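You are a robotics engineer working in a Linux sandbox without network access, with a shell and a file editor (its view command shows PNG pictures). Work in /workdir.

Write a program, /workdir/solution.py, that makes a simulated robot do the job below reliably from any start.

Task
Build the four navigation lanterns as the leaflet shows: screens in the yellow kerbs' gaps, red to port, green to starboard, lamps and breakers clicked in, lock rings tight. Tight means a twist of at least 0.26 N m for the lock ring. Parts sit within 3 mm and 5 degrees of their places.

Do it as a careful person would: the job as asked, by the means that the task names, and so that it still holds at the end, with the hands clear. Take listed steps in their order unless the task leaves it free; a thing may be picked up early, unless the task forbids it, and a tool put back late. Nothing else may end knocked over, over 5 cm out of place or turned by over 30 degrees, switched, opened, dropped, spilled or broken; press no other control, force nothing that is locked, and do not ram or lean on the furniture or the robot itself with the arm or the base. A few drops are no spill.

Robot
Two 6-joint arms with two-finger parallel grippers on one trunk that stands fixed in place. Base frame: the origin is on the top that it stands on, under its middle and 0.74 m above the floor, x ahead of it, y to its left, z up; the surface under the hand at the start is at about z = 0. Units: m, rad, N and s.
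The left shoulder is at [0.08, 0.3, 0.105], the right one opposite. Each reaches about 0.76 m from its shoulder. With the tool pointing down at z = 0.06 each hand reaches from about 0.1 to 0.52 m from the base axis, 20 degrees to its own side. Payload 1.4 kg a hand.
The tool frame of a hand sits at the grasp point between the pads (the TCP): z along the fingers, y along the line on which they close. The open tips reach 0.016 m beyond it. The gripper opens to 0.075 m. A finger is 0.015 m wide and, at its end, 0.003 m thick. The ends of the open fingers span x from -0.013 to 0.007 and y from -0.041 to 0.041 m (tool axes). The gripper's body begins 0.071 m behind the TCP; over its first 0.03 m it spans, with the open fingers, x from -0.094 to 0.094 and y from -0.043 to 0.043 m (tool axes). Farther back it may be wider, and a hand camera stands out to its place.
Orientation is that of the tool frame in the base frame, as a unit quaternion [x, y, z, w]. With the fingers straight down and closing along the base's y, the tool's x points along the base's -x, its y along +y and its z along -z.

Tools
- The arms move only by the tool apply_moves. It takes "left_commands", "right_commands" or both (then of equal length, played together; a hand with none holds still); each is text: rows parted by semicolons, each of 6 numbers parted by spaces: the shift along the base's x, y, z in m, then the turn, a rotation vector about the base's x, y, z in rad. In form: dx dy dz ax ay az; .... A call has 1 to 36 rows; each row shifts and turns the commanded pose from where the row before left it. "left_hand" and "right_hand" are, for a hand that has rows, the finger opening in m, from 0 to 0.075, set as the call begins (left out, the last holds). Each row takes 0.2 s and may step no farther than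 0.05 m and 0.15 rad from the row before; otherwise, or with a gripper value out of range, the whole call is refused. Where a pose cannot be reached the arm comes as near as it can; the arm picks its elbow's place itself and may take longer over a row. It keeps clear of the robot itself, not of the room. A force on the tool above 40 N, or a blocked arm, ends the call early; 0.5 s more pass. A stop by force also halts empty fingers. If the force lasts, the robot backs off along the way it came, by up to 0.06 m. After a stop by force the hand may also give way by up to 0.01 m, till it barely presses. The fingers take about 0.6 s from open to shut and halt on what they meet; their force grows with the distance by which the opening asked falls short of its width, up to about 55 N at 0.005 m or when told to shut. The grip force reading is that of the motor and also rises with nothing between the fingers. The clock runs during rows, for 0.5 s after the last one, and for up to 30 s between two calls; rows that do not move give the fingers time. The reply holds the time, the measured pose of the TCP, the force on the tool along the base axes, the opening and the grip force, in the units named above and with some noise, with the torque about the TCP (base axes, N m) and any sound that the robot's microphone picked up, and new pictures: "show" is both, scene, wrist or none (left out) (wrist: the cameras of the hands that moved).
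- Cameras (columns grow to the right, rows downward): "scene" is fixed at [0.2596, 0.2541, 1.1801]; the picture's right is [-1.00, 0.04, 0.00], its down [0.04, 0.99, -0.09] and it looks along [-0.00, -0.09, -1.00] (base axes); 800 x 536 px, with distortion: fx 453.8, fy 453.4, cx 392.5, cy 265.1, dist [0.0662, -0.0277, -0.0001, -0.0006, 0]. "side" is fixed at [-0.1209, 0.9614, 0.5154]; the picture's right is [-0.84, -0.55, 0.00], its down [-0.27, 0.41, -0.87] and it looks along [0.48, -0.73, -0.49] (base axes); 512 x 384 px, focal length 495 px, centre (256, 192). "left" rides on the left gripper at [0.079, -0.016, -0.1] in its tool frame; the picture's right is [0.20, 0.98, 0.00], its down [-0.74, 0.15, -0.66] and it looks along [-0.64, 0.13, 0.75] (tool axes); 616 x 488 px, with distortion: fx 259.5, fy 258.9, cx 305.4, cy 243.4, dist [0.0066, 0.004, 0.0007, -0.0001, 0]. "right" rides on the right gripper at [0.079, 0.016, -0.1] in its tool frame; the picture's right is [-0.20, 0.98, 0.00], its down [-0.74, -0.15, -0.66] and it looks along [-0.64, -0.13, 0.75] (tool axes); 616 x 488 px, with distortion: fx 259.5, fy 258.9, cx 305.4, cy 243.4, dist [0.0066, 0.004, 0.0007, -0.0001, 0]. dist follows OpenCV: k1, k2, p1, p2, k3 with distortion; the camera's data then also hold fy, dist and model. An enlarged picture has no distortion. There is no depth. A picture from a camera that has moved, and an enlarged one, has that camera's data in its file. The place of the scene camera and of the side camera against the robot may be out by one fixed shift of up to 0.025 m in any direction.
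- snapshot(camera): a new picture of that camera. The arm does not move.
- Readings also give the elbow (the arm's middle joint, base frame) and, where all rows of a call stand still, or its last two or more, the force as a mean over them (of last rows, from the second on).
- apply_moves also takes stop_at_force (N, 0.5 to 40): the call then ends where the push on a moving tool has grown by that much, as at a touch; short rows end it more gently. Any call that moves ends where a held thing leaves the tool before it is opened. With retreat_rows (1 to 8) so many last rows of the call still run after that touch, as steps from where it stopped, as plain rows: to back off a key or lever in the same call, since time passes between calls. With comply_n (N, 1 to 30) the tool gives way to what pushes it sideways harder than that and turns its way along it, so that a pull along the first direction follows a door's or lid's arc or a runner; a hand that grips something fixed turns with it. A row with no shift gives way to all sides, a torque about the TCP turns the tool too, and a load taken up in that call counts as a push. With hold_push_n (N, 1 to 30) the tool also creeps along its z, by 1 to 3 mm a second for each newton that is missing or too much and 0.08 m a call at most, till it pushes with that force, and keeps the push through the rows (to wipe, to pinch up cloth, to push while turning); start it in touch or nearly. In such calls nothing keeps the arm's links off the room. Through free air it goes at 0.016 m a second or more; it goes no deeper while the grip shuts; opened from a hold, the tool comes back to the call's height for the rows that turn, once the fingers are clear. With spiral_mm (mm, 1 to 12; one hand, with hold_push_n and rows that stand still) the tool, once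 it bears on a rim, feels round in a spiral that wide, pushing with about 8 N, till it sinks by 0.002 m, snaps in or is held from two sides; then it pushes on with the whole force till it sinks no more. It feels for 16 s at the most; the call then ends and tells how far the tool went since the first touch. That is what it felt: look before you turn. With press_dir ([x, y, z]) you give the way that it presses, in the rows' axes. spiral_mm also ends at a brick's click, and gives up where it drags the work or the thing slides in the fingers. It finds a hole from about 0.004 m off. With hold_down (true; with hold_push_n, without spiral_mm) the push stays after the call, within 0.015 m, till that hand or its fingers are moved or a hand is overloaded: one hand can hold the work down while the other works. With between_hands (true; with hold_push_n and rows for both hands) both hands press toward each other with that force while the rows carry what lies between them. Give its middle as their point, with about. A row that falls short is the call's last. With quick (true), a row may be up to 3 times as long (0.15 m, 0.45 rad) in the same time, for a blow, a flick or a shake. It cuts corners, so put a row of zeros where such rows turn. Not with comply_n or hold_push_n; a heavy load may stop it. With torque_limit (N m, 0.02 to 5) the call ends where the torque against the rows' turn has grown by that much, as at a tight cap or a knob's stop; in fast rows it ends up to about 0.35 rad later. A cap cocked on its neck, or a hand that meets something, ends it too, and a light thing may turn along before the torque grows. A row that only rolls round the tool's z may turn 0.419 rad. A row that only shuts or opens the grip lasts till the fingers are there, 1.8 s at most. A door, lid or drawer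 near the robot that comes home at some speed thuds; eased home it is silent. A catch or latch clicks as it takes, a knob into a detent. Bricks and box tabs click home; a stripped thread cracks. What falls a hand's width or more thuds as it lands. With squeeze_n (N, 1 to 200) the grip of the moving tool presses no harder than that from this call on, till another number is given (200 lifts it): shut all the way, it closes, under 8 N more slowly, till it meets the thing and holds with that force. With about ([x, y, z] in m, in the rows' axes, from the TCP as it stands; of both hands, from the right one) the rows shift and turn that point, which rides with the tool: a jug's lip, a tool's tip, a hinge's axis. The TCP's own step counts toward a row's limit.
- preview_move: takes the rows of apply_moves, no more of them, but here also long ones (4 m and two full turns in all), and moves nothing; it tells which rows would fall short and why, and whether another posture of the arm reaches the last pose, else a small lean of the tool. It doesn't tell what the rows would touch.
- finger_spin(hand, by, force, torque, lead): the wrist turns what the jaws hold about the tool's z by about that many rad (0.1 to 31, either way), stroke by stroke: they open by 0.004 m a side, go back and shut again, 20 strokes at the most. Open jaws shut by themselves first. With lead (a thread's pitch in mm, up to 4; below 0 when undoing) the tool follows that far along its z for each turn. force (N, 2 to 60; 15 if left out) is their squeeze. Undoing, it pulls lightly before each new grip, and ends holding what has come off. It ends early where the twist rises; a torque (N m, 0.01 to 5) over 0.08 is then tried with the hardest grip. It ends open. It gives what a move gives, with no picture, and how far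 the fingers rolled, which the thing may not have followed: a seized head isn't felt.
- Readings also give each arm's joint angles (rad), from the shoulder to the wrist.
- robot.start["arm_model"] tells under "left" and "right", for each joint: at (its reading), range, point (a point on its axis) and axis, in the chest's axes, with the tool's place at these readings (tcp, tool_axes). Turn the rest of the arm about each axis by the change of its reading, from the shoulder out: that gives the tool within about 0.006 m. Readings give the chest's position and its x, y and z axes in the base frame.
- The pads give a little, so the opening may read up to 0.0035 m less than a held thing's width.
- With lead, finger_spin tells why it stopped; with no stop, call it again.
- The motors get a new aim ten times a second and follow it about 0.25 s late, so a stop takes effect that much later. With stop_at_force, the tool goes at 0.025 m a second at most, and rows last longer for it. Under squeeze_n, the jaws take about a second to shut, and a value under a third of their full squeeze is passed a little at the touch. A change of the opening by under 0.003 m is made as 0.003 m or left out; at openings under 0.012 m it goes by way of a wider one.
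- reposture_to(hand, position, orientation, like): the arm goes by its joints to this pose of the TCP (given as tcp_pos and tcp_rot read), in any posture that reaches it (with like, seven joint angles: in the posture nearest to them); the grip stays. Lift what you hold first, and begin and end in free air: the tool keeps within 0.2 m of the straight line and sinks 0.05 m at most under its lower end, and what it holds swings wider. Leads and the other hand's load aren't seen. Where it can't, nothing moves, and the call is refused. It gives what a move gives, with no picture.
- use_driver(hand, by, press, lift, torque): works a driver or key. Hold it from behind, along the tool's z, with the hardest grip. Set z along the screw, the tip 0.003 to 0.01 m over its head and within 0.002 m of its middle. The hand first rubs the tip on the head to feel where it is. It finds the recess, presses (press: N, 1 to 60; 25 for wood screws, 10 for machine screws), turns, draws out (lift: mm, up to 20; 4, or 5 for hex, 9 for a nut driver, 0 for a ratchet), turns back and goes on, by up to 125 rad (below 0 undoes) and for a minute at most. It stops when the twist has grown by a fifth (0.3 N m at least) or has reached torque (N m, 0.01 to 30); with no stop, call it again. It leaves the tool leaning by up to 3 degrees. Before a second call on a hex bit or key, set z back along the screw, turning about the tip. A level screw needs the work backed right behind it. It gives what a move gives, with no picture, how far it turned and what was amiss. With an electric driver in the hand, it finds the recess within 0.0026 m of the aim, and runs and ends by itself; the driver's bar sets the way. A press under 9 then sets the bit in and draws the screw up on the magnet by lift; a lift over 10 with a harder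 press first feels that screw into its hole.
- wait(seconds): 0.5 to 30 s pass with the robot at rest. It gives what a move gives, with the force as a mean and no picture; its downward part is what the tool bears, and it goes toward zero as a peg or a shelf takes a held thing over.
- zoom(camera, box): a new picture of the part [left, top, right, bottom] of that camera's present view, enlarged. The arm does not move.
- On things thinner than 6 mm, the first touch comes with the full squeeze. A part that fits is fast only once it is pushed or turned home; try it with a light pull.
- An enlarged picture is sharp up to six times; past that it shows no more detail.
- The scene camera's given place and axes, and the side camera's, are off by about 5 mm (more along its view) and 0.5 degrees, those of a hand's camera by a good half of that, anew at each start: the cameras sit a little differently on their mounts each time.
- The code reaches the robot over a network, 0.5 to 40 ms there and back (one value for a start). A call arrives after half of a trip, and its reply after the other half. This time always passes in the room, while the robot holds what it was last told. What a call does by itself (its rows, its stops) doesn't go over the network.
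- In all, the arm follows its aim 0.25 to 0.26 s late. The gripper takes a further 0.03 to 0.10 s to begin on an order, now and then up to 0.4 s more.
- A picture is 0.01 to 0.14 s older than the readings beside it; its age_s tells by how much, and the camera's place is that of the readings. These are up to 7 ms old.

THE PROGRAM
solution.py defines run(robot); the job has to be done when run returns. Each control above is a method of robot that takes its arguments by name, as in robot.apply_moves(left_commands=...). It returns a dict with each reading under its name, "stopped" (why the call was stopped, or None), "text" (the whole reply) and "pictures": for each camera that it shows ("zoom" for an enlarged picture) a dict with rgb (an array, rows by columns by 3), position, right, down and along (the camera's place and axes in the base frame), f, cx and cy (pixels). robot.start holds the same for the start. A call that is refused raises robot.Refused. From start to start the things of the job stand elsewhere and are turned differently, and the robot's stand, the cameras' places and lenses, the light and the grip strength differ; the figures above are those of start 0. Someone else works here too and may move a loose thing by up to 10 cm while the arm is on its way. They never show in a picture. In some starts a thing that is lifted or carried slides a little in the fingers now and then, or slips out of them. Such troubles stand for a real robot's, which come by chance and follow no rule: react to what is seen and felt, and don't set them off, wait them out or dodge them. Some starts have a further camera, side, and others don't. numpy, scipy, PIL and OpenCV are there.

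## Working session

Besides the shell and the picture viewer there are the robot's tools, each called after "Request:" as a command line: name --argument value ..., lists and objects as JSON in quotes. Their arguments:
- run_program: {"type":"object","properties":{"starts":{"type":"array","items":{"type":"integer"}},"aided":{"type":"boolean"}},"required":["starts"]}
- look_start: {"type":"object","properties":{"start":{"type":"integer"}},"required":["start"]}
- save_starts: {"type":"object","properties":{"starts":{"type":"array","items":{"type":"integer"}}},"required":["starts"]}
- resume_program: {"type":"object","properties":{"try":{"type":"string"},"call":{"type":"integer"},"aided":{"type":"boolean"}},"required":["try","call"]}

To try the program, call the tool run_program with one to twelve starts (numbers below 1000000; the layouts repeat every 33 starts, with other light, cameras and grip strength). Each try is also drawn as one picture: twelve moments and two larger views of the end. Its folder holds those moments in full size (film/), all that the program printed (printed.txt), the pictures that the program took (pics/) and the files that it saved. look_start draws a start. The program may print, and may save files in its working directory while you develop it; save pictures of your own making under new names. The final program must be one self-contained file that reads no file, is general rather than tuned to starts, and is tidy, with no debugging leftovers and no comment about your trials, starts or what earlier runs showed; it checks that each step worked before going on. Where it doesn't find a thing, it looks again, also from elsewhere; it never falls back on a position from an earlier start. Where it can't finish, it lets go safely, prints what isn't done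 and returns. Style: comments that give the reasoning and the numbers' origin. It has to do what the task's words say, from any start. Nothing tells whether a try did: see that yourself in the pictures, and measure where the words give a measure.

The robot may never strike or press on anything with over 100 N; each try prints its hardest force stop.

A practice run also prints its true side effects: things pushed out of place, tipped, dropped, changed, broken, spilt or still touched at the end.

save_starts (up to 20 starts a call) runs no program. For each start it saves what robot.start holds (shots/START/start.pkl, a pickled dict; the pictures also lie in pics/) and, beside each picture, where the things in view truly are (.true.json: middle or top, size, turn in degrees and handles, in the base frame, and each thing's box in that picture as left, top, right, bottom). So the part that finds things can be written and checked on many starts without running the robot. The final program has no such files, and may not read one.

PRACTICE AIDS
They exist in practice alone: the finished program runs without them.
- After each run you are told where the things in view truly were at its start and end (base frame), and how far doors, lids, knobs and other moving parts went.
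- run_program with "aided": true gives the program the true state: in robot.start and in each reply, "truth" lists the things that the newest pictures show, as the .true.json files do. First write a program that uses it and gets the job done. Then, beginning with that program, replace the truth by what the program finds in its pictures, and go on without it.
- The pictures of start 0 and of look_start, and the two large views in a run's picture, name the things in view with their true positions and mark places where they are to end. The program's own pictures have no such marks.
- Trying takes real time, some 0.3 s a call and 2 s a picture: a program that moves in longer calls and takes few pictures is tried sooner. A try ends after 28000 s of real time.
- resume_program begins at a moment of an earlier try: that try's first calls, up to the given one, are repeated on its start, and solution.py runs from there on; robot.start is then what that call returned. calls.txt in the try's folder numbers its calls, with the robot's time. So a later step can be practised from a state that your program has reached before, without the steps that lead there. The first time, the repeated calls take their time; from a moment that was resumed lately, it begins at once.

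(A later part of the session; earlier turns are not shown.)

```bash
cd /workdir && wc -l src/* && cat src/a_base.py src/b_vision.py
```

```text
   192 src/a_base.py
   335 src/b_vision.py
   126 src/c_models.py
   270 src/d_arm.py
   317 src/e_plan.py
   198 src/f_bench.py
   330 src/g_survey.py
   171 src/h_hands.py
   275 src/i_job.py
  2214 total
"""Builds the four navigation lanterns in the leaflet's order: lamps, screens, lenses, lock rings, breakers.

The arms' readings are some millimetres and degrees off, and the fits leave under a millimetre of play. So every
pose comes from fitting a wire model to the edges in a picture: the scene camera finds the bar and the parts,
views of the bar calibrate each arm, and before each fit the hand's camera sees the held part and its seat together.

Poses are 4 x 4 matrices, in metres. The world frame is the base frame as the scene camera sees it, with z = 0 on
the bench.
"""
import itertools

import cv2
import numpy as np
from scipy.optimize import least_squares
from scipy.spatial.transform import Rotation

MM = 1e-3
DEG = np.pi / 180
UP = np.array([0.0, 0.0, 1.0])


class Trouble(Exception):
    """A step did not work; the caller may look again and repeat it."""


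class NoWay(Trouble):
    """A move was not begun."""


class Stopped(Trouble):
    """A move ended early."""


# ------------------------------------------------------------------------------------------------------- poses

def shift(x=0.0, y=0.0, z=0.0):
    T = np.eye(4)
    T[:3, 3] = x, y, z
    return T


def turn(axis, angle):
    """A turn about the x (0), y (1) or z (2) axis; an array of angles gives an array of turns."""
    T = np.zeros(np.shape(angle) + (4, 4))
    i, j = (axis + 1) % 3, (axis + 2) % 3
    T[..., axis, axis] = T[..., 3, 3] = 1
    T[..., i, i] = T[..., j, j] = np.cos(angle)
    T[..., j, i] = np.sin(angle)
    T[..., i, j] = -T[..., j, i]
    return T


def pose_of(six):
    """The pose with a shift six[:3] and a rotation vector six[3:]."""
    T = shift(*six[:3])
    T[:3, :3] = cv2.Rodrigues(np.array(six[3:], float))[0]
    return T


def six_of(T):
    return np.r_[T[:3, 3], Rotation.from_matrix(T[:3, :3]).as_rotvec()]


def inv(T):
    return np.linalg.inv(T)


def carry(T, points):
    """Points given in the frame T, in the outer frame; an array of frames carries them once each."""
    points = np.asarray(points)
    return points @ np.swapaxes(T[..., :3, :3], -1, -2) + (T[..., None, :3, 3] if points.ndim > 1 else T[..., :3, 3])


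def step_between(A, B):
    """Shift and rotation vector, along the outer axes, that take pose A to pose B."""
    return np.r_[B[:3, 3] - A[:3, 3], Rotation.from_matrix(B[:3, :3] @ A[:3, :3].T).as_rotvec()]


def stepped(T, six):
    S = pose_of(np.r_[0, 0, 0, six[3:]]) @ T
    S[..., :3, 3] = T[..., :3, 3] + six[:3]
    return S


def raised(T, height):
    return shift(z=height) @ T


def line_between(A, B, pace):
    """Poses from A (left out) to B, `pace` metres apart; a turn counts by its arc 0.15 m from the axis."""
    step = step_between(A, B)
    count = 1 + int(max(np.linalg.norm(step[:3]), 0.15 * np.linalg.norm(step[3:])) / pace)
    return [stepped(A, step * (k + 1) / count) for k in range(count)]


def unit(v):
    return v / np.maximum(np.linalg.norm(v, axis=-1, keepdims=True), 1e-12)


def wrap(angle):
    return (angle + np.pi) % (2 * np.pi) - np.pi


def heading_of(v):
    return np.arctan2(v[..., 1], v[..., 0])


def lean_of(T):
    """The angle between a pose's z axis and the vertical."""
    return np.arccos(np.clip(T[..., 2, 2], -1, 1))


# -------------------------------------------------------------------------------------------------- kinematics
# Both arms are the same chain (lengths and limits from robot.start["arm_model"]): yaw, three parallel pitch
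# joints, a sideways tilt and a roll. The TCP lies 44 mm beside the roll axis. All functions also take arrays.

FOOT = {'left': np.array([0.06, 0.3, 0.0]), 'right': np.array([0.06, -0.3, 0.0])}
SHOULDER_OUT, SHOULDER_UP = 0.02, 0.105
UPPER_ARM, FOREARM, FOREARM_BEND, WRIST_LINK = 0.264, np.hypot(0.245, 0.06), np.arctan2(0.06, 0.245), 0.074
WRIST_IN_TOOL = np.array([-0.044, 0.0, -0.1662])
JOINT_LOW = np.array([-2.58, -1.535, 0.035, -1.535, -1.535, -2.059])
JOINT_HIGH = np.array([2.58, 2.059, 3.054, 1.535, 1.535, 2.059])
DOWN = np.diag([-1.0, 1.0, -1.0, 1.0])


def pitch_of(q):
    return q[..., 1:4].sum(axis=-1) - np.pi


def link_points(q):
    """Shoulder, elbow, wrist pitch joint and wrist centre, from the arm's foot."""
    upper, fore, pitch = q[..., 1], q[..., 1] + q[..., 2] - np.pi / 2 - FOREARM_BEND, pitch_of(q)
    out = np.stack([SHOULDER_OUT + 0 * upper, UPPER_ARM * np.sin(upper), FOREARM * np.cos(fore),
                    -WRIST_LINK * np.sin(pitch)], axis=-1).cumsum(axis=-1)
    up = np.stack([SHOULDER_UP + 0 * upper, UPPER_ARM * np.cos(upper), -FOREARM * np.sin(fore),
                   -WRIST_LINK * np.cos(pitch)], axis=-1).cumsum(axis=-1)
    return np.stack([out * np.cos(q[..., :1]), out * np.sin(q[..., :1]), up], axis=-1)


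def forward(q):
    """The tool's pose from the arm's foot."""
    T = turn(2, q[..., 0]) @ turn(1, pitch_of(q)) @ turn(0, q[..., 4]) @ turn(2, q[..., 5]) @ DOWN
    T[..., :3, 3] = link_points(q)[..., 3, :] - T[..., :3, :3] @ WRIST_IN_TOOL
    return T


def arm_plane_joints(out, up, pitch):
    """The three pitch joints, elbow up, for a wrist centre at (out, up); NaN where the arm is too short."""
    out, up = out - SHOULDER_OUT + WRIST_LINK * np.sin(pitch), up - SHOULDER_UP + WRIST_LINK * np.cos(pitch)
    span = np.hypot(out, up)
    span = np.where((span > 0.03) & (span < UPPER_ARM + FOREARM), span, np.nan)
    shoulder = np.arctan2(out, up) - np.arccos((UPPER_ARM ** 2 + span ** 2 - FOREARM ** 2) / (2 * UPPER_ARM * span))
    elbow = np.pi + FOREARM_BEND - np.arccos((UPPER_ARM ** 2 + FOREARM ** 2 - span ** 2) / (2 * UPPER_ARM * FOREARM))
    return shoulder, elbow, pitch + np.pi - shoulder - elbow


def inverse(T):
    """The joint angles for a tool pose from the arm's foot."""
    wrist = carry(T, WRIST_IN_TOOL)
    yaw = heading_of(wrist)
    M = turn(2, -yaw) @ T @ DOWN
    pitch, roll = np.arctan2(M[..., 0, 2], M[..., 2, 2]), np.arctan2(M[..., 1, 0], M[..., 1, 1])
    in_plane = arm_plane_joints(np.hypot(wrist[..., 0], wrist[..., 1]), wrist[..., 2], pitch)
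    return np.stack([yaw, *in_plane, -np.arcsin(np.clip(M[..., 1, 2], -1, 1)), roll], axis=-1)


def slack_of(q):
    """How far (rad) a posture is from the nearest joint limit and from a stretched elbow; below 0 if beyond."""
    slack = np.minimum(q - JOINT_LOW, JOINT_HIGH - q).min(axis=-1)
    return np.nan_to_num(np.minimum(slack, (q[..., 2] - FOREARM_BEND - 0.3) / 3), nan=-1.0)


def sag_levers(q):
    """How far (m, level) the weight beyond each joint hangs out from it; the links sag in proportion."""
    in_plane = q * [0, 1, 1, 1, 1, 1]
    shoulder, elbow, knuckle, _ = np.moveaxis(link_points(in_plane)[..., 0], -1, 0)
    out, aside, _ = np.moveaxis(carry(forward(in_plane), [-0.035, 0.0, -0.11]), -1, 0)
    return np.stack([0 * out, knuckle - shoulder, out - elbow, out - knuckle, -aside * np.cos(pitch_of(q)), 0 * out],
                    axis=-1)


def joint_distance(a, b):
    """A measure (rad) of how far the tool turns and travels between two postures."""
    change = b - a
    return max(np.linalg.norm([change[0], change[1:4].sum(), change[4], change[5]]), 1.5 * np.abs(change[:3]).max())


def joint_path(postures, pace):
    """Postures about `pace` apart along straight lines through the given ones."""
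    legs = [np.linspace(a, b, 2 + int(joint_distance(a, b) / pace))[1:] for a, b in zip(postures, postures[1:])]
    return np.vstack([postures[0], *legs])


# -------------------------------------------------------------------------------------------------- wire models

def segment(a, b, spacing):
    a, b = np.array(a, float), np.array(b, float)
    count = max(2, int(np.linalg.norm(b - a) / spacing))
    share = (np.arange(count)[:, None] + 1) / (count + 1)
    return a + (b - a) * share, np.tile(unit(b - a), (count, 1))


def arc(radius, z, spacing, first=0.0, last=2 * np.pi):
    count = max(3, int(radius * (last - first) / spacing))
    a = first + (last - first) * (np.arange(count) + 0.5) / count
    return np.c_[radius * np.cos(a), radius * np.sin(a), np.full(count, z)], np.c_[-np.sin(a), np.cos(a), 0 * a]


def rectangle(x0, x1, y0, y1, z, spacing):
    corners = [(x0, y0, z), (x1, y0, z), (x1, y1, z), (x0, y1, z)]
    return joined([segment(corners[i], corners[(i + 1) % 4], spacing) for i in range(4)])


def joined(edges):
    return tuple(np.concatenate(column) for column in zip(*edges))


class Tube:
    """A tube round the z axis (sizes in mm), or the piece of one within `half` degrees of the x axis."""

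    def __init__(self, inner, outer, bottom, top, half=180.0, rims='bt'):
        self.inner, self.outer, self.bottom, self.top = inner * MM, outer * MM, bottom * MM, top * MM
        self.half, self.rims = half * DEG, rims

    def contains(self, P, margin):
        r = np.hypot(P[..., 0], P[..., 1])
        inside = (r < self.outer + margin) & (P[..., 2] > self.bottom - margin) & (P[..., 2] < self.top + margin)
        if self.inner:
            inside &= r > self.inner - margin
        if self.half < np.pi:
            inside &= np.abs(np.arctan2(P[..., 1], P[..., 0])) < self.half + margin / self.outer
        return inside

    def edges(self, eye, spacing):
        radii = [self.outer, self.inner] if self.inner else [self.outer]
        heights = [z for z, rim in ((self.bottom, 'b'), (self.top, 't')) if rim in self.rims]
        found = [arc(r, z, spacing, -self.half, self.half) for r in radii for z in heights]
        uprights = []
        if np.hypot(eye[0], eye[1]) > self.outer:
            spread = np.arccos(self.outer / np.hypot(eye[0], eye[1]))
            uprights = [(self.outer, a) for a in wrap(heading_of(eye) + np.array([-spread, spread]))
                        if abs(a) <= self.half]
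        if self.half < np.pi:
            uprights += list(itertools.product(radii, (-self.half, self.half)))
            for a, z in itertools.product((-self.half, self.half), heights):
                found.append(segment(*[(r * np.cos(a), r * np.sin(a), z) for r in radii], spacing))
        for r, a in uprights:
            found.append(segment(*[(r * np.cos(a), r * np.sin(a), z) for z in (self.bottom, self.top)], spacing))
        return found

    def hull(self):
        return np.vstack([arc(self.outer, z, self.outer / 3, -self.half, self.half)[0]
                          for z in (self.bottom, self.top)])

    def pieces(self):
        """Convex pieces that make up the solid, each given by its corners."""
        if not self.inner:
            return self.hull()[None]
        cuts = np.linspace(-self.half, self.half, 2 + int(self.half / (12 * DEG)))
        return np.array([[(r * np.cos(a), r * np.sin(a), z) for a in pair for r in (self.inner, self.outer)
                          for z in (self.bottom, self.top)] for pair in zip(cuts, cuts[1:])])


class Block:
    """A box centred on the z axis (sizes in mm)."""

    def __init__(self, depth, width, bottom, top, drawn=True):
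        self.x, self.y, self.bottom, self.top = depth / 2 * MM, width / 2 * MM, bottom * MM, top * MM
        self.drawn = drawn

    def contains(self, P, margin):
        return ((np.abs(P[..., 0]) < self.x + margin) & (np.abs(P[..., 1]) < self.y + margin)
                & (P[..., 2] > self.bottom - margin) & (P[..., 2] < self.top + margin))

    def edges(self, eye, spacing):
        if not self.drawn:
            return []
        found = [rectangle(-self.x, self.x, -self.y, self.y, z, spacing) for z in (self.bottom, self.top)]
        return found + [segment((x, y, self.bottom), (x, y, self.top), spacing)
                        for x in (-self.x, self.x) for y in (-self.y, self.y)]

    def hull(self):
        return np.array(list(itertools.product((-self.x, self.x), (-self.y, self.y), (self.bottom, self.top))))

    def pieces(self):
        return self.hull()[None]


def sight_lines(P, eye, reach):
    """Points along the lines of sight from P toward the eye, closest together near P."""
    steps = np.linspace(0.15, 1, 24) ** 2 * reach
    return P[:, None] + unit(eye - P)[:, None] * steps[None, :, None]


class Shape:
    """A rigid thing made of tubes and blocks. Its origin is the middle of its underside, z is its axis."""

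    def __init__(self, *solids):
        self.solids = solids
        self.hull = np.vstack([solid.hull() for solid in solids])
        self.height = self.hull[:, 2].max()
        self.middle = (self.hull.min(axis=0) + self.hull.max(axis=0)) / 2
        self.radius = np.hypot(self.hull[:, 0], self.hull[:, 1]).max()

    def contains(self, P, margin):
        return np.any([solid.contains(P, margin) for solid in self.solids], axis=0)

    def wires(self, eye):
        """Points and tangents of the edges seen from `eye`, and the colour step across them (None: any)."""
        P, T = joined([edge for solid in self.solids for edge in solid.edges(eye, 1.6 * MM)])
        seen = ~self.contains(sight_lines(P, eye, 0.06), -0.15 * MM).any(axis=1)
        return P[seen], T[seen], None


# ----------------------------------------------------------------------------------------------------- pictures

class View:
    """One picture with its camera's pose (x right, y down, z along the view)."""

    def __init__(self, picture, camera='scene'):
        self.camera, self.rgb = camera, np.asarray(picture['rgb'])
        self.size = np.array(self.rgb.shape[1::-1])
        self.pose = shift(*picture['position'])
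        axes = np.array([picture['right'], picture['down'], picture['along']]).T
        self.pose[:3, :3] = Rotation.from_matrix(axes).as_matrix()
        self.focal = np.array([picture['f'], picture.get('fy') or picture['f']])
        self.centre = np.array([picture['cx'], picture['cy']]) - 0.5  # cx, cy count from the picture's corner
        self.dist = picture.get('dist')
        self.covered = np.zeros(self.rgb.shape[:2], np.uint8)
        self._smooth = {}

    def pixels(self):
        return np.stack(np.meshgrid(*map(np.arange, self.size)), axis=-1)

    def project(self, P):
        C = (np.asarray(P) - self.pose[:3, 3]) @ self.pose[:3, :3]
        depth = np.maximum(C[..., 2], 1e-3)
        x, y = np.clip(C[..., 0] / depth, -50, 50), np.clip(C[..., 1] / depth, -50, 50)
        if self.dist is not None:
            k1, k2, p1, p2, k3 = self.dist
            r2 = np.minimum(x * x + y * y, 2.5)  # the polynomial holds only as far out as the picture's corners
            gain = 1 + r2 * (k1 + r2 * (k2 + r2 * k3))
            x, y = (x * gain + 2 * p1 * x * y + p2 * (r2 + 2 * x * x),
                    y * gain + 2 * p2 * x * y + p1 * (r2 + 2 * y * y))
        return np.stack([x, y], axis=-1) * self.focal + self.centre

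    def on_level(self, pixels, z=0.0):
        """Where some pixels' lines of sight meet a level; distortion is left out, as only whole scene views have much."""
        rays = np.insert((pixels - self.centre) / self.focal, 2, 1, axis=-1) @ self.pose[:3, :3].T
        return self.pose[:3, 3] + rays * (z - self.pose[2, 3]) / np.minimum(rays[..., 2:], -1e-3)

    def shows(self, pixels, border=3):
        inside = ((pixels > border) & (pixels < self.size - 1 - border)).all(axis=-1)
        at = np.clip(np.round(pixels), 0, self.size - 1).astype(int)
        return inside & (self.covered[at[..., 1], at[..., 0]] == 0)

    def cover(self, points, margin=2):
        """Marks the outline of a convex thing as hiding whatever lies behind it."""
        outline = cv2.convexHull(np.round(self.project(points)).astype(np.int32))
        cv2.fillConvexPoly(self.covered, outline, 1)
        cv2.polylines(self.covered, [outline], True, 1, 2 * margin)

    def cover_balls(self, centres, radius):
        """Marks the convex thing that some balls of one radius span, as far as it lies ahead of the camera."""
        ball = radius * unit(np.array([p for p in itertools.product((-1, 0, 1), repeat=3) if any(p)]))
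        points = (np.array(centres)[:, None] + ball).reshape(-1, 3)
        ahead = carry(inv(self.pose), points)[:, 2] > 0.02
        if ahead.any():
            self.cover(points[ahead], 1)

    def enlarged(self, power):
        """The same view with `power` times the pixels each way and without distortion."""
        large = View({'rgb': np.zeros((*self.size[::-1] * power, 3), np.uint8), 'position': self.pose[:3, 3],
                      **dict(zip(('right', 'down', 'along'), self.pose[:3, :3].T)), 'f': self.focal[0] * power,
                      'cx': (self.centre[0] + 0.5) * power, 'cy': (self.centre[1] + 0.5) * power})
        rays = (self.pixels() - self.centre) / self.focal[0]
        source = self.project(carry(self.pose, np.insert(rays, 2, 1, axis=-1))).astype(np.float32)
        large.rgb = self.sample(cv2.resize(source, tuple(large.size)), 0.3).astype(np.uint8)
        return large

    def paste(self, piece):
        """Pastes in an enlarged picture from the same camera, brought to this one's exposure; gives its place."""
        scale = self.focal / piece.focal
        M = np.c_[np.diag(scale), self.centre - scale * piece.centre]
        inside = cv2.warpAffine(np.ones(piece.rgb.shape[:2], np.uint8), M, tuple(self.size), flags=cv2.INTER_NEAREST) > 0
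        colours = cv2.warpAffine(piece.rgb, M, tuple(self.size), borderMode=cv2.BORDER_REPLICATE)[inside]
        gain = np.median((self.rgb[inside] + 1.0) / (colours + 1.0), axis=0)
        self.rgb[inside] = np.minimum(colours * gain, 255)
        return inside

    def smooth(self, blur):
        if blur not in self._smooth:
            self._smooth[blur] = cv2.GaussianBlur(self.rgb.astype(np.float32), (0, 0), blur)
        return self._smooth[blur]

    def sample(self, pixels, blur=1.0):
        """Colours at a two-dimensional array of pixel places."""
        pixels = pixels.astype(np.float32)
        return cv2.remap(self.smooth(blur), pixels[..., 0], pixels[..., 1], cv2.INTER_LINEAR,
                         borderMode=cv2.BORDER_REPLICATE)

    def scale_at(self, point):
        """Pixels to the metre at a point."""
        return self.focal[0] / max((point - self.pose[:3, 3]) @ self.pose[:3, 2], 0.02)


def outline_in(view, shape, T, hidden=None):
    """A shape's visible edge points: in its own frame, as pixels, their normals in the picture, colour steps."""
    P, tangents, steps = shape.wires(carry(inv(T), view.pose[:3, 3]))
    W = carry(T, P)
    pixels = view.project(W)
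    along = unit(view.project(carry(T, P + 1e-4 * tangents)) - pixels)
    keep = view.shows(pixels)
    if hidden is not None and keep.any():
        keep[keep] = ~hidden(sight_lines(W[keep], view.pose[:3, 3], 0.09)).any(axis=1)
    return P[keep], pixels[keep], np.c_[along[:, 1], -along[:, 0]][keep], None if steps is None else steps[keep]


def edge_strength(change, steps):
    """How strongly a colour change looks like the edge; rows of `change` belong to rows of `steps`."""
    if steps is None:
        return np.linalg.norm(change, axis=-1)
    return (change * steps[:, None]).sum(axis=-1)


def nearest_edges(view, pixels, normals, steps, reach):
    """For each point, how far along its normal the best edge lies (pixels) and how strong that is."""
    offsets = np.arange(-np.ceil(reach) - 1, np.ceil(reach) + 1.1, 0.5)
    colours = view.sample(pixels[:, None] + normals[:, None] * offsets[None, :, None], 1.0)
    strength = edge_strength(colours[:, 2:] - colours[:, :-2], steps)
    before, here, after = strength[:, :-2], strength[:, 1:-1], strength[:, 2:]
    offsets = offsets[2:-2]
    # A weak edge where the model expects one counts for as much as a strong one at the end of the search.
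    merit = np.where((here >= before) & (here >= after), np.maximum(here, 0), 0) ** 0.5 / (1 + (offsets / reach) ** 2)
    best = merit.argmax(axis=1)
    row = np.arange(len(pixels))
    a, b, c = before[row, best], here[row, best], after[row, best]
    found = merit[row, best] > 0
    return offsets[best] + found * 0.25 * (a - c) / np.minimum(a - 2 * b + c, -1e-6), np.where(found, b, 0)


class Fit:
    """A fitted pose, the share of the model's edges found in the pictures, and how well each axis is known."""

    def __init__(self, pose, support, count=0, information=None):
        self.pose, self.support, self.count, self.information = pose, support, count, information


def fit_pose(views, shape, start, frame, sigma, reaches, hidden=None, expected=None):
    """Moves a shape from `start` until its edges lie on the pictures' edges.

    The pose is expected within `sigma` (three shifts, three turns, along and about the axes of `frame`) of
    `expected`. `reaches` are the search distances of the successive passes in metres at the shape.
    """
    expected = start if expected is None else expected
    local = inv(frame) @ expected
    x = six_of(inv(frame) @ start @ inv(local))
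    stiffness = np.diag(np.asarray(sigma, float) ** -2)
    support, count, information = 0.0, 0, np.zeros((6, 6))
    for reach in reaches:
        T = frame @ pose_of(x) @ local
        rows, gaps, weights, widths = [], [], [], []
        for view in views:
            P, pixels, normals, steps = outline_in(view, shape, T, hidden)
            if len(P) < 5:
                continue
            W = carry(T, P)
            span = float(np.clip(reach * view.scale_at(np.median(W, axis=0)), 2.0, 40.0))
            gap, strength = nearest_edges(view, pixels, normals, steps, span)
            moves = [frame @ pose_of(x + 1e-5 * axis) @ local for axis in np.eye(6)]
            rows.append(np.array([((view.project(carry(M, P)) - pixels) * normals).sum(axis=1) / 1e-5
                                  for M in moves]).T)
            gaps.append(gap)
            weights.append(np.clip((strength - 1.5) / 5, 0, 1))  # grain alone gives steps of about 1.5 grey levels
            widths.append(np.full(len(P), max(span / 4, 0.5)))
        if not rows:
            return Fit(T, 0.0, 0, information)
        J, gap, weight, width = (np.concatenate(column) for column in (rows, gaps, weights, widths))
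        dx = np.zeros(6)
        for _ in range(6):
            # Neighbouring points err alike, so each counts as if it were good to 1.5 pixels only.
            w = weight / (1 + ((gap - J @ dx) / width) ** 2) / 1.5 ** 2
            information = J.T * w @ J
            dx = np.linalg.solve(information + stiffness, J.T * w @ gap - stiffness @ x)
        x = x + dx
        count = len(gap)
        support = float(np.mean(np.minimum(2 * weight, 1) * (np.abs(gap - J @ dx) < 1.2)))
    return Fit(frame @ pose_of(x) @ local, support, count, information)


def shift_scores(view, shape, T, span, hidden=None):
    """Slides a shape's outline over the picture by up to `span` pixels; gives the shifts and how well each fits."""
    P, pixels, normals, steps = outline_in(view, shape, T, hidden)
    if len(P) < 10:
        return np.zeros((1, 2)), np.zeros(1)
    stride = float(np.clip(np.round(span / 10), 1, 3))
    pick = np.linspace(0, len(P) - 1, min(len(P), 160 if span < 50 else 400)).astype(int)
    pixels, normals, steps = pixels[pick], normals[pick], None if steps is None else steps[pick]
    line = np.arange(-int(span / stride), int(span / stride) + 1) * stride
    slides = np.array([s for s in itertools.product(line, line) if np.hypot(*s) <= span + 1])
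    at = pixels[:, None] + slides[None]
    across = normals[:, None] * stride
    strength = edge_strength(view.sample(at + across, stride) - view.sample(at - across, stride), steps)
    return slides, (strength / (np.abs(strength) + 15)).mean(axis=0)  # saturates: many edges beat a few bright ones


def best_shift(view, shape, T, reach, hidden=None):
    """The best score and pixel shift of a shape's outline within `reach` (m)."""
    slides, scores = shift_scores(view, shape, T, min(reach * view.scale_at(T[:3, 3]), 100), hidden)
    return float(scores.max()), slides[scores.argmax()]


def likely_shifts(view, shape, T, span, count):
    """The best few pixel shifts of a shape's outline that lie well apart."""
    slides, scores = shift_scores(view, shape, T, span)
    for _ in range(count):
        best = slides[scores.argmax()]
        scores[np.linalg.norm(slides - best, axis=1) < span / 5] = -np.inf
        yield best


def slid(view, T, pixels, point, level=True):
    """The pose T shifted so that `point` moves by `pixels` in the picture: level, or else square to the view."""
    axes = np.eye(3)[:2] if level else view.pose[:3, :2].T
    J = np.array([view.project(point + 1e-3 * axis) - view.project(point) for axis in axes]).T / 1e-3
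    return shift(*(np.linalg.solve(J, pixels) @ axes)) @ T
```

```bash
cd /workdir && cat src/c_models.py src/d_arm.py
```

```text
# ------------------------------------------------------------------------------------------- the bar and its parts
# Sizes in mm, measured with these same edge fits from many sides. The bar's frame lies on the bench midway between
# the lanterns: x points away from the labels, y toward port.

BOARD_TOP, FOOT_TOP, NECK_TOP, COLLAR_TOP, HOLDER_TOP = 18 * MM, 25.7 * MM, 35.8 * MM, 41.2 * MM, 29.9 * MM
BOARD = (-89 * MM, 39 * MM, -184 * MM, 184 * MM)
STATION_Y = np.array([135, 45, -45, -135]) * MM  # port, masthead, stern, starboard
HOLDER_X = -56 * MM
# Each yellow kerb's middle and half width; a screen stands opposite, with 4 degrees of play at either end.
KERBS = np.array([(56.25, 52.1), (0, 108.2), (180, 63.2), (-56.25, 52.1)]) * DEG

LAMP = Shape(Tube(0, 7.3, 0, 16, rims='b'), Tube(0, 8.75, 16, 40.5), Tube(0, 7.4, 40.5, 42, rims='t'))
WIDE_SCREEN = Shape(Tube(13, 17, 0, 36, half=123.5))
MEDIUM_SCREEN = Shape(Tube(13, 17, 0, 36, half=112.3))
NARROW_SCREEN = Shape(Tube(13, 17, 0, 36, half=67.2))
LENS = Shape(Tube(0, 24, 0, 2.8), Tube(0, 21, 2.8, 48, rims='t'), Tube(0, 19, 48, 50, rims='t'))
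RING = Shape(Tube(26.3, 28.6, 0, 10.8, rims='b'), Tube(21.7, 28.6, 10.8, 14, rims='t'))
BREAKER = Shape(Block(3, 15, 0, 10, drawn=False), Block(7.8, 19.8, 10, 34))


class Bar:
    """The bar's edges, each with the colour step from outside to inside, and the parts that stand on it."""

    PALE, YELLOW, BLACK = np.array([0, 0.6, 0.8]), np.array([0.45, 0.35, -0.82]), np.array([-0.9, 0.1, 0.4])
    BRIGHT, BROWN = np.full(3, 0.577), np.array([0, -0.8, -0.6])
    ANY, FAR, NEAR = 0, 1, -1  # a top rim is an outline only on its far side, a bottom rim on its near side

    def __init__(self):
        edges = [(rectangle(*BOARD, BOARD_TOP, 8 * MM), self.BROWN, self.FAR)]
        for y, (middle, half) in zip(STATION_Y, KERBS):
            holder = (HOLDER_X - 9 * MM, HOLDER_X + 9 * MM, -15 * MM, 15 * MM)
            kerb = (middle - half, middle + half)
            for (P, T), step, side in (
                    (rectangle(-85.5 * MM, -70.4 * MM, -42 * MM, 42 * MM, BOARD_TOP, 3.5 * MM), self.PALE, self.ANY),
                    (arc(29.9 * MM, BOARD_TOP, 4 * MM), self.PALE, self.NEAR),
                    (arc(29.9 * MM, FOOT_TOP, 4 * MM), self.PALE, self.FAR),
                    (arc(24.5 * MM, NECK_TOP, 5 * MM), self.BRIGHT, self.ANY),
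                    (arc(8.25 * MM, COLLAR_TOP, 2.5 * MM), -self.BRIGHT, self.ANY),
                    (arc(12 * MM, COLLAR_TOP, 2.5 * MM, *kerb), -self.YELLOW, self.ANY),
                    (arc(17 * MM, COLLAR_TOP, 2.5 * MM, *kerb), self.YELLOW, self.FAR),
                    (rectangle(*holder, HOLDER_TOP, 3 * MM), self.BLACK, self.FAR),
                    (rectangle(*holder, BOARD_TOP, 3 * MM), self.BLACK, self.NEAR)):
                edges.append(((P + [0, y, 0], T), step, side))
        self.points, self.tangents = joined([edge for edge, _, _ in edges])
        self.steps = np.concatenate([np.tile(step, (len(edge[0]), 1)) for edge, step, _ in edges])
        self.sides = np.concatenate([np.full(len(edge[0]), side) for edge, _, side in edges])
        self.lantern = Shape(Tube(0, 29.9, 0, FOOT_TOP / MM), Tube(0, 24.5, 0, NECK_TOP / MM),
                             Tube(8.25, 12, 0, COLLAR_TOP / MM))
        self.holder = Block(18, 30, 0, HOLDER_TOP / MM)

    def contains(self, P, margin):
        """Whether points lie in a lantern's base or a breaker's holder."""
        nearest = STATION_Y[np.clip(np.round((STATION_Y[0] - P[..., 1]) / 0.09), 0, 3).astype(int)]
        Q = P - nearest[..., None] * [0, 1, 0]
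        return self.lantern.contains(Q, margin) | self.holder.contains(Q - [HOLDER_X, 0, 0], margin)

    def wires(self, eye):
        outward = np.c_[self.tangents[:, 1], -self.tangents[:, 0], np.zeros(len(self.points))]
        facing = (outward * unit(eye - self.points)).sum(axis=1)
        seen = (self.sides == self.ANY) | (self.sides * facing < -0.05)
        seen[seen] = ~self.contains(sight_lines(self.points[seen], eye, 0.04), -0.5 * MM).any(axis=1)
        return self.points[seen], self.tangents[seen], self.steps[seen]


# ---------------------------------------------------------------------------------------------------- the hand
# In the tool's frame. A finger is a wedge: its front edge runs straight at x = 7 mm, its tip is a 10 mm flat at
# z = 16 mm, and its back slopes up to the slide. Rows: z, x of the back, thickness (mm).

FINGER = np.array([(16, -3, 3), (-10, -22, 7), (-35, -44, 18), (-52, -75, 25), (-57, -94, 25), (-75, -94, 25)]) * MM
FINGER_FRONT = 7 * MM
PAD = np.array([2.0, 0.0, 12.0]) * MM  # the fingers toe in a little, so they grip here, close to the tips
FULLY_OPEN = 0.075
SLIDE = np.array(list(itertools.product((-0.094, 0.01), (-0.043, 0.043), (-0.09, -0.062))))
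CAMERA_CUBE = np.array([0.081, 0.0, -0.102])


def finger_pieces(opening):
    """The fingers and the slide as convex pieces, each given by its corners."""
    pieces = [SLIDE]
    for side, k in itertools.product((-1, 1), range(len(FINGER) - 1)):
        pieces.append(np.array([(x, side * (opening / 2 + y), z) for z, back, thick in FINGER[k:k + 2]
                                for x, y in ((FINGER_FRONT, 0), (FINGER_FRONT, thick), (back, 0), (back, thick / 2))]))
    return pieces


def in_fingers(P, opening, margin):
    """Whether points (tool frame) lie in a finger."""
    z, out = P[..., 2], np.abs(P[..., 1]) - opening / 2
    back, thick = (np.interp(-z, -FINGER[:, 0], FINGER[:, k]) for k in (1, 2))
    return ((z < FINGER[0, 0] + margin) & (P[..., 0] < FINGER_FRONT + margin) & (P[..., 0] > back - margin)
            & (out > -margin) & (out < thick + margin))


def hand_balls(side):
    """Balls that outline the shut hand: x, y, z, radius, and how far each moves in y as the opening grows."""
    balls = []
    for z in np.array([16, 8, 0, -10, -22, -35, -45, -57]) * MM:
        back, thick = (np.interp(-z, -FINGER[:, 0], FINGER[:, k]) for k in (1, 2))
        for sign, x in itertools.product((-1, 1), np.linspace(back, FINGER_FRONT, 2 + int(-back / 0.02))):
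            balls += [(x, 0, z, 0, sign / 2), (x, sign * thick, z, 0, sign / 2)]
    balls += [(x, y, -0.07, 0.01, 0) for x in np.linspace(-0.086, 0.002, 5) for y in (-0.035, -0.012, 0.012, 0.035)]
    balls += [(-0.044, 0, -0.11, 0.04, 0), (*WRIST_IN_TOOL, 0.06, 0)]
    camera = CAMERA_CUBE + [0, -0.016 if side == 'left' else 0.016, 0]
    balls += [(*(camera * [share, share, 1] - [0, 0, 0.008]), 0.008, 0) for share in (0.2, 0.45, 0.7)]
    balls = np.array(balls + [(*camera, 0.02, 0)])
    balls[:, 3] += 0.03 * np.linalg.norm(balls[:, :3] - PAD, axis=1)  # the outline is less sure far from the pads
    return balls


HAND_BALLS = {side: hand_balls(side) for side in FOOT}


class OpenFingertips:
    """The outline of the fully open fingers' ends, dark against whatever lies behind them."""

    def __init__(self):
        outline = np.array([(7, 51.9, -28), (7, 44.3, -10), (7, 40.3, 15.6), (7, 37.5, 16), (-3, 37.5, 15.2),
                            (-16, 38.6, -2)]) * MM
        one = joined([segment(a, b, (0.3 if i == 2 else 1.5) * MM)
                      for i, (a, b) in enumerate(zip(outline, outline[1:]))])
        self.points, self.tangents = joined([one, (one[0] * [1, -1, 1], one[1] * [-1, 1, -1])])

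    def wires(self, eye):
        return self.points, self.tangents, np.tile(-Bar.BRIGHT, (len(self.points), 1))


# ---------------------------------------------------------------------------------------------------- the arms

class Rig:
    """The robot and its latest readings."""

    def __init__(self, robot):
        self.robot, self.readings = robot, dict(robot.start)
        self.snaps = 0  # how many the microphone has heard

    def call(self, control, **arguments):
        reply = getattr(self.robot, control)(**arguments)
        self.readings.update(reply)
        self.snaps += sum(line.count('snap') for line in reply['text'].splitlines() if line.startswith('heard'))
        if DEBUG: heard(reply)
        return reply

    def picture(self, camera, box=None):
        if box is None:
            return View(self.call('snapshot', camera=camera)['pictures'][camera], camera)
        return View(self.call('zoom', camera=camera, box=[int(round(edge)) for edge in box])['pictures']['zoom'], camera)


def zoom_box(view, points, least):
    """A box of the picture's own proportions round some points, at least 1/`least` of the picture wide."""
    pixels = view.project(points)
    low, high = pixels.min(axis=0), pixels.max(axis=0)
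    size = view.size * np.clip(((high - low) / view.size).max() * 1.25, 1 / least, 1)
    corner = np.clip((low + high - size) / 2, 0, view.size - size)
    return np.r_[corner, corner + size]


FOLDED = np.array([-0.7, 2.3, 0.9, 0, 0])  # all joints but the first: the fingers 0.21 m out and 0.14 m up
UNFOLDED = np.array([0.25, 1.45, 1.15, 0, 0])  # 0.33 m out and as high, with the elbow ahead of the foot
JOINT_STIFFNESS = np.array([80, 80, 80, 40, 40, 15])  # N m/rad, from the motors' torques against their lags


class Arm:
    """One arm with a model of how its readings err. Poses handed in and out are true poses in the world."""

    # The model: joint offsets, sag (rad a metre of lever), the foot's pose, the camera's pose about the fingertips.
    OFFSETS, SAG, STAND, CAMERA = slice(0, 6), slice(6, 12), slice(12, 18), slice(18, 24)
    USUAL = np.r_[np.zeros(6), 0, 0.04, 0.03, 0.15, 0.15, 0, np.zeros(12)]
    SPREAD = np.r_[np.array([1, 1.5, 1.5, 3, 2, 2]) * DEG, 1e-4, 0.02, 0.03, 0.06, 0.06, 1e-4,
                   [15 * MM] * 3, 0.4 * DEG, 0.4 * DEG, 1 * DEG, [0.3 * MM] * 3, [0.4 * DEG] * 3]
    TIPS = shift(z=0.016)
    ROW_SHIFT, ROW_TURN = 0.045, 0.14  # a little under what one row may step

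    def __init__(self, rig, side):
        self.rig, self.side, self.other = rig, side, None
        self.errors = self.USUAL.copy()
        self.sightings = []  # read joint angles, and the camera's true pose at them
        self.rest = np.zeros(6)  # what the latest sighting adds to the model, till the arm travels on
        self.take_reading()
        self.aim = self.reading  # the commanded pose
        self.lead = np.zeros(6)  # how far the joints' aims have to lie beyond their goals, against friction
        self.opening = FULLY_OPEN
        self.held = None  # a Hold
        self.parked = self.turned_out(0.4)
        self.shunned = []  # tool poses that the robot refused, or at which a grip failed
        self.whole_view = View(rig.readings['pictures'][side])
        self.given_mount = inv(shift(*FOOT[side]) @ self.aim) @ self.whole_view.pose
        self.mount = self.given_mount

    def turned_out(self, angle, posture=FOLDED):
        return np.r_[angle * np.sign(FOOT[self.side][1]), posture]

    def read(self, name):
        return self.rig.readings[f'{self.side}_{name}']

    def take_reading(self):
        """Notes the tool's pose from the arm's foot, as the motors tell it."""
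        self.reading = shift(*(self.read('tcp_pos') - FOOT[self.side]))
        self.reading[:3, :3] = Rotation.from_quat(self.read('tcp_rot')).as_matrix()

    def joints(self):
        return inverse(self.reading)

    def stand(self, errors=None):
        return shift(*FOOT[self.side]) @ pose_of((self.errors if errors is None else errors)[self.STAND])

    def tool_at(self, q, errors=None):
        errors = self.errors if errors is None else errors
        return self.stand(errors) @ forward(q + errors[self.OFFSETS] + errors[self.SAG] * sag_levers(q))

    def camera_in_tool(self, errors=None):
        errors = self.errors if errors is None else errors
        return self.TIPS @ pose_of(errors[self.CAMERA]) @ inv(self.TIPS) @ self.mount

    def tool(self):
        return stepped(self.tool_at(self.joints()), self.rest)

    def joints_for(self, T):
        """The readings at which the tool truly has the pose T; NaN if the arm is too short."""
        true = inverse(inv(self.stand()) @ stepped(T, -self.rest))
        q = true - self.errors[self.OFFSETS]
        for _ in range(2):
            q = true - self.errors[self.OFFSETS] - self.errors[self.SAG] * sag_levers(q)
        return q

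    # ---- looking

    def look(self, points=None, most=4.0):
        """A picture from the hand: the whole view, or up to `most` times enlarged round some points."""
        box = None
        if points is not None:
            self.whole_view.pose = self.tool() @ self.camera_in_tool()
            box = zoom_box(self.whole_view, points, most)
        view = self.rig.picture(self.side, box)
        self.reading = shift(*-FOOT[self.side]) @ view.pose @ inv(self.given_mount)  # the arm may have crept on
        view.joints = self.joints()
        view.opening = self.read('gripper_width')
        self.place_view(view)
        return view

    def place_view(self, view):
        view.tool = stepped(self.tool_at(view.joints), self.rest)
        view.pose = view.tool @ self.camera_in_tool()

    def cover_hand(self, view, with_load=True):
        for piece in finger_pieces(view.opening):
            view.cover(carry(view.tool, piece), 3)
        if self.held and with_load:
            view.cover(carry(view.tool @ self.held.pose, self.held.shape.hull), 5)

    def cover_body(self, view, q):
        """Marks the whole arm in some posture, and its foot plate, in another camera's view."""
        foot = self.stand()
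        joints = [foot[:3, 3], *carry(foot, link_points(q))]
        for ends in zip(joints, joints[1:]):
            view.cover_balls(ends, 0.062)
        hand = carry(self.tool_at(q), HAND_BALLS[self.side][:, :3] + HAND_BALLS[self.side][:, 4:] * [0, self.opening, 0])
        view.cover_balls([*hand[:-4], *joints[-1] + 0.04 * np.r_[np.eye(3), -np.eye(3)]], 0.022)
        view.cover_balls(hand[-4:], 0.03)
        view.cover_balls(carry(foot, Block(72, 200, 0, 20).hull()), 0.012)

    def find_fingertips(self, views):
        """Corrects the camera's place on the hand from pictures of the open fingers."""
        tips = OpenFingertips()
        for view in views:
            view.pose, view.covered = self.mount, np.zeros_like(view.covered)
        _, pixels = max((best_shift(view, tips, np.eye(4), 9 * MM) for view in views), key=lambda found: found[0])
        fit = fit_pose(views, tips, slid(views[0], np.eye(4), pixels, PAD, level=False), self.TIPS,
                       [5 * MM] * 3 + [0.2 * DEG] * 3, np.array([3, 2, 1, 0.5, 0.5]) * MM, expected=np.eye(4))
        if fit.support > 0.45:
            self.mount = inv(fit.pose) @ self.mount
        return fit.support > 0.45

    def learn(self, view, camera):
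        """Refits the model with the camera's true pose at a picture."""
        self.sightings.append((view.joints, camera))
        ahead = shift(z=0.15)  # the bar is about this far from the camera; there the fits are good to 0.4 mm
        scale = np.r_[[0.4 * MM] * 3, [0.2 * DEG] * 3]

        def misfit(x):
            errors = self.USUAL + x * self.SPREAD
            eye = self.camera_in_tool(errors) @ ahead
            return np.concatenate([step_between(self.tool_at(q, errors) @ eye, seen @ ahead) / scale
                                   for q, seen in self.sightings] + [x])

        x = least_squares(misfit, (self.errors - self.USUAL) / self.SPREAD, loss='soft_l1', f_scale=2, max_nfev=8).x
        self.errors = self.USUAL + x * self.SPREAD
        self.take_sighting(view, camera)

    def take_sighting(self, view, camera):
        self.rest = step_between(self.tool_at(view.joints), camera @ inv(self.camera_in_tool()))
        self.place_view(view)

    # ---- moving

    def commands(self, rows):
        return {f'{self.side}_commands': ';'.join(' '.join(f'{value:.6f}' for value in row) for row in rows)}

    def may_swing(self, goals):
        """Whether the robot, which keeps clear of itself by its own rules, would go through these postures."""
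        path = joint_path([inverse(self.aim), *goals], 0.06)
        poses = forward(path[np.linspace(0, len(path) - 1, min(len(path), 37)).round().astype(int)])
        rows = [step_between(A, B) for A, B in zip(poses, poses[1:])]
        try:
            return 'fall short' not in self.rig.robot.preview_move(**self.commands(rows))['text']
        except self.rig.robot.Refused:
            return False

    def send(self, aims, pause=0, opening=None, **options):
        """Commands a path of poses, then `pause` rows at rest. Gives the replies' text."""
        rows, text = [], ''
        for aim in aims:
            step = step_between(self.aim, aim)
            count = 1 + int(max(np.linalg.norm(step[:3]) / self.ROW_SHIFT, np.linalg.norm(step[3:]) / self.ROW_TURN))
            rows += [step / count] * count
            self.aim = aim
        rows += [np.zeros(6)] * pause
        if opening is not None:
            self.opening = options[f'{self.side}_hand'] = float(np.clip(opening, 0, FULLY_OPEN))
        for first in range(0, len(rows), 36):
            reply = self.rig.call('apply_moves', **self.commands(rows[first:first + 36]), **options)
            text += reply['text']
            self.take_reading()
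            if reply['stopped'] or 'out of reach' in reply['text']:
                self.aim, self.lead = self.reading, np.zeros(6)
                raise Stopped(f'the {self.side} arm stopped: {reply["stopped"] or "out of reach"}')
        return text

    def aim_for(self, T):
        q = self.joints_for(T)
        if np.isnan(q).any():
            raise Trouble(f'the {self.side} arm does not reach that far')
        return forward(np.clip(q + self.lead, JOINT_LOW - 0.02, JOINT_HIGH + 0.02))

    def follow(self, poses, **options):
        """One row, or more if it is far, to each pose."""
        return self.send([self.aim_for(T) for T in poses], **options)

    def swing(self, goals, **options):
        """Goes straight in the joints' space through some sets of joint angles."""
        self.rest, self.lead = np.zeros(6), np.zeros(6)
        return self.send(forward(joint_path([inverse(self.aim), *goals], 0.13)[1:]), **options)

    def settle(self, T, tolerance, tries=4):
        """Brings the tool to T in spite of friction and play, by always creeping up to it from the same side.

        That side is above, so the pitch joints lag just as they will on the way down from here.
        """
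        q = self.joints_for(T)
        if np.isnan(q).any():
            raise Trouble(f'the {self.side} arm does not reach that far')
        run_up = 2 * (q - self.joints_for(raised(T, -2.5 * MM))) + np.array([0.6, 0, 0, 0, 0.7, 1.0]) * DEG
        if not self.lead.any():
            self.lead = -0.2 * DEG * np.clip(run_up / (0.5 * DEG), -1, 1)  # friction holds a joint back by 0.2 degrees
        for _ in range(tries):
            self.send([forward(np.clip(q + self.lead + share * run_up, JOINT_LOW, JOINT_HIGH))
                       for share in (1, 1, 0.7, 0.45, 0.25, 0.1, 0, 0)])
            miss = step_between(self.tool(), T)
            if np.hypot(*miss[:2]) < tolerance and abs(miss[2]) < 2 * tolerance:
                break
            self.lead = np.clip(self.lead + 0.8 * (q - self.joints()), -1.5 * DEG, 1.5 * DEG)

    def descend(self, T):
        """Goes straight down to T, stopping on the way to learn the joints' lag. Gives the height that is left."""
        near = raised(T, 12 * MM)
        self.follow(line_between(self.tool(), near, 0.01))
        if self.height_over(near) < 10 * MM:  # friction never holds the tool that far back; something else does
            self.lead = np.clip(self.lead + self.joints_for(near) - self.joints(), -1.5 * DEG, 1.5 * DEG)
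            self.follow(line_between(near, T, 4 * MM), pause=1)
        return self.height_over(T)

    def lift(self, height):
        """Goes straight up, as far as the arm can; the joints' lag changes sides, which costs about 6 mm."""
        T = self.tool()
        self.follow([P for P in line_between(T, raised(T, height + 6 * MM), 0.01) if slack_of(self.joints_for(P)) > 0])

    def height_over(self, T):
        return self.tool()[2, 3] - T[2, 3]

    def press(self, T, forces):
        """Presses straight down from T with one force after another (N): each joint is aimed off by its share."""
        q = self.joints_for(T)
        levers = np.array([(forward(q + 1e-5 * axis) - forward(q))[2, 3] / 1e-5 for axis in np.eye(6)])
        self.send([forward(q + self.lead - force * levers / JOINT_STIFFNESS) for force in forces])

    def still_holds(self):
        """Whether the part is still between the fingers; if not, it is forgotten."""
        if self.held and self.read('gripper_width') < 0.6 * self.held.width:
            self.held = None
        return self.held is not None

    def set_fingers(self, opening, squeeze=None):
        options = {} if squeeze is None else {'squeeze_n': squeeze}
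        self.send([], pause=3, opening=opening, **options)
        return self.read('gripper_width')
```

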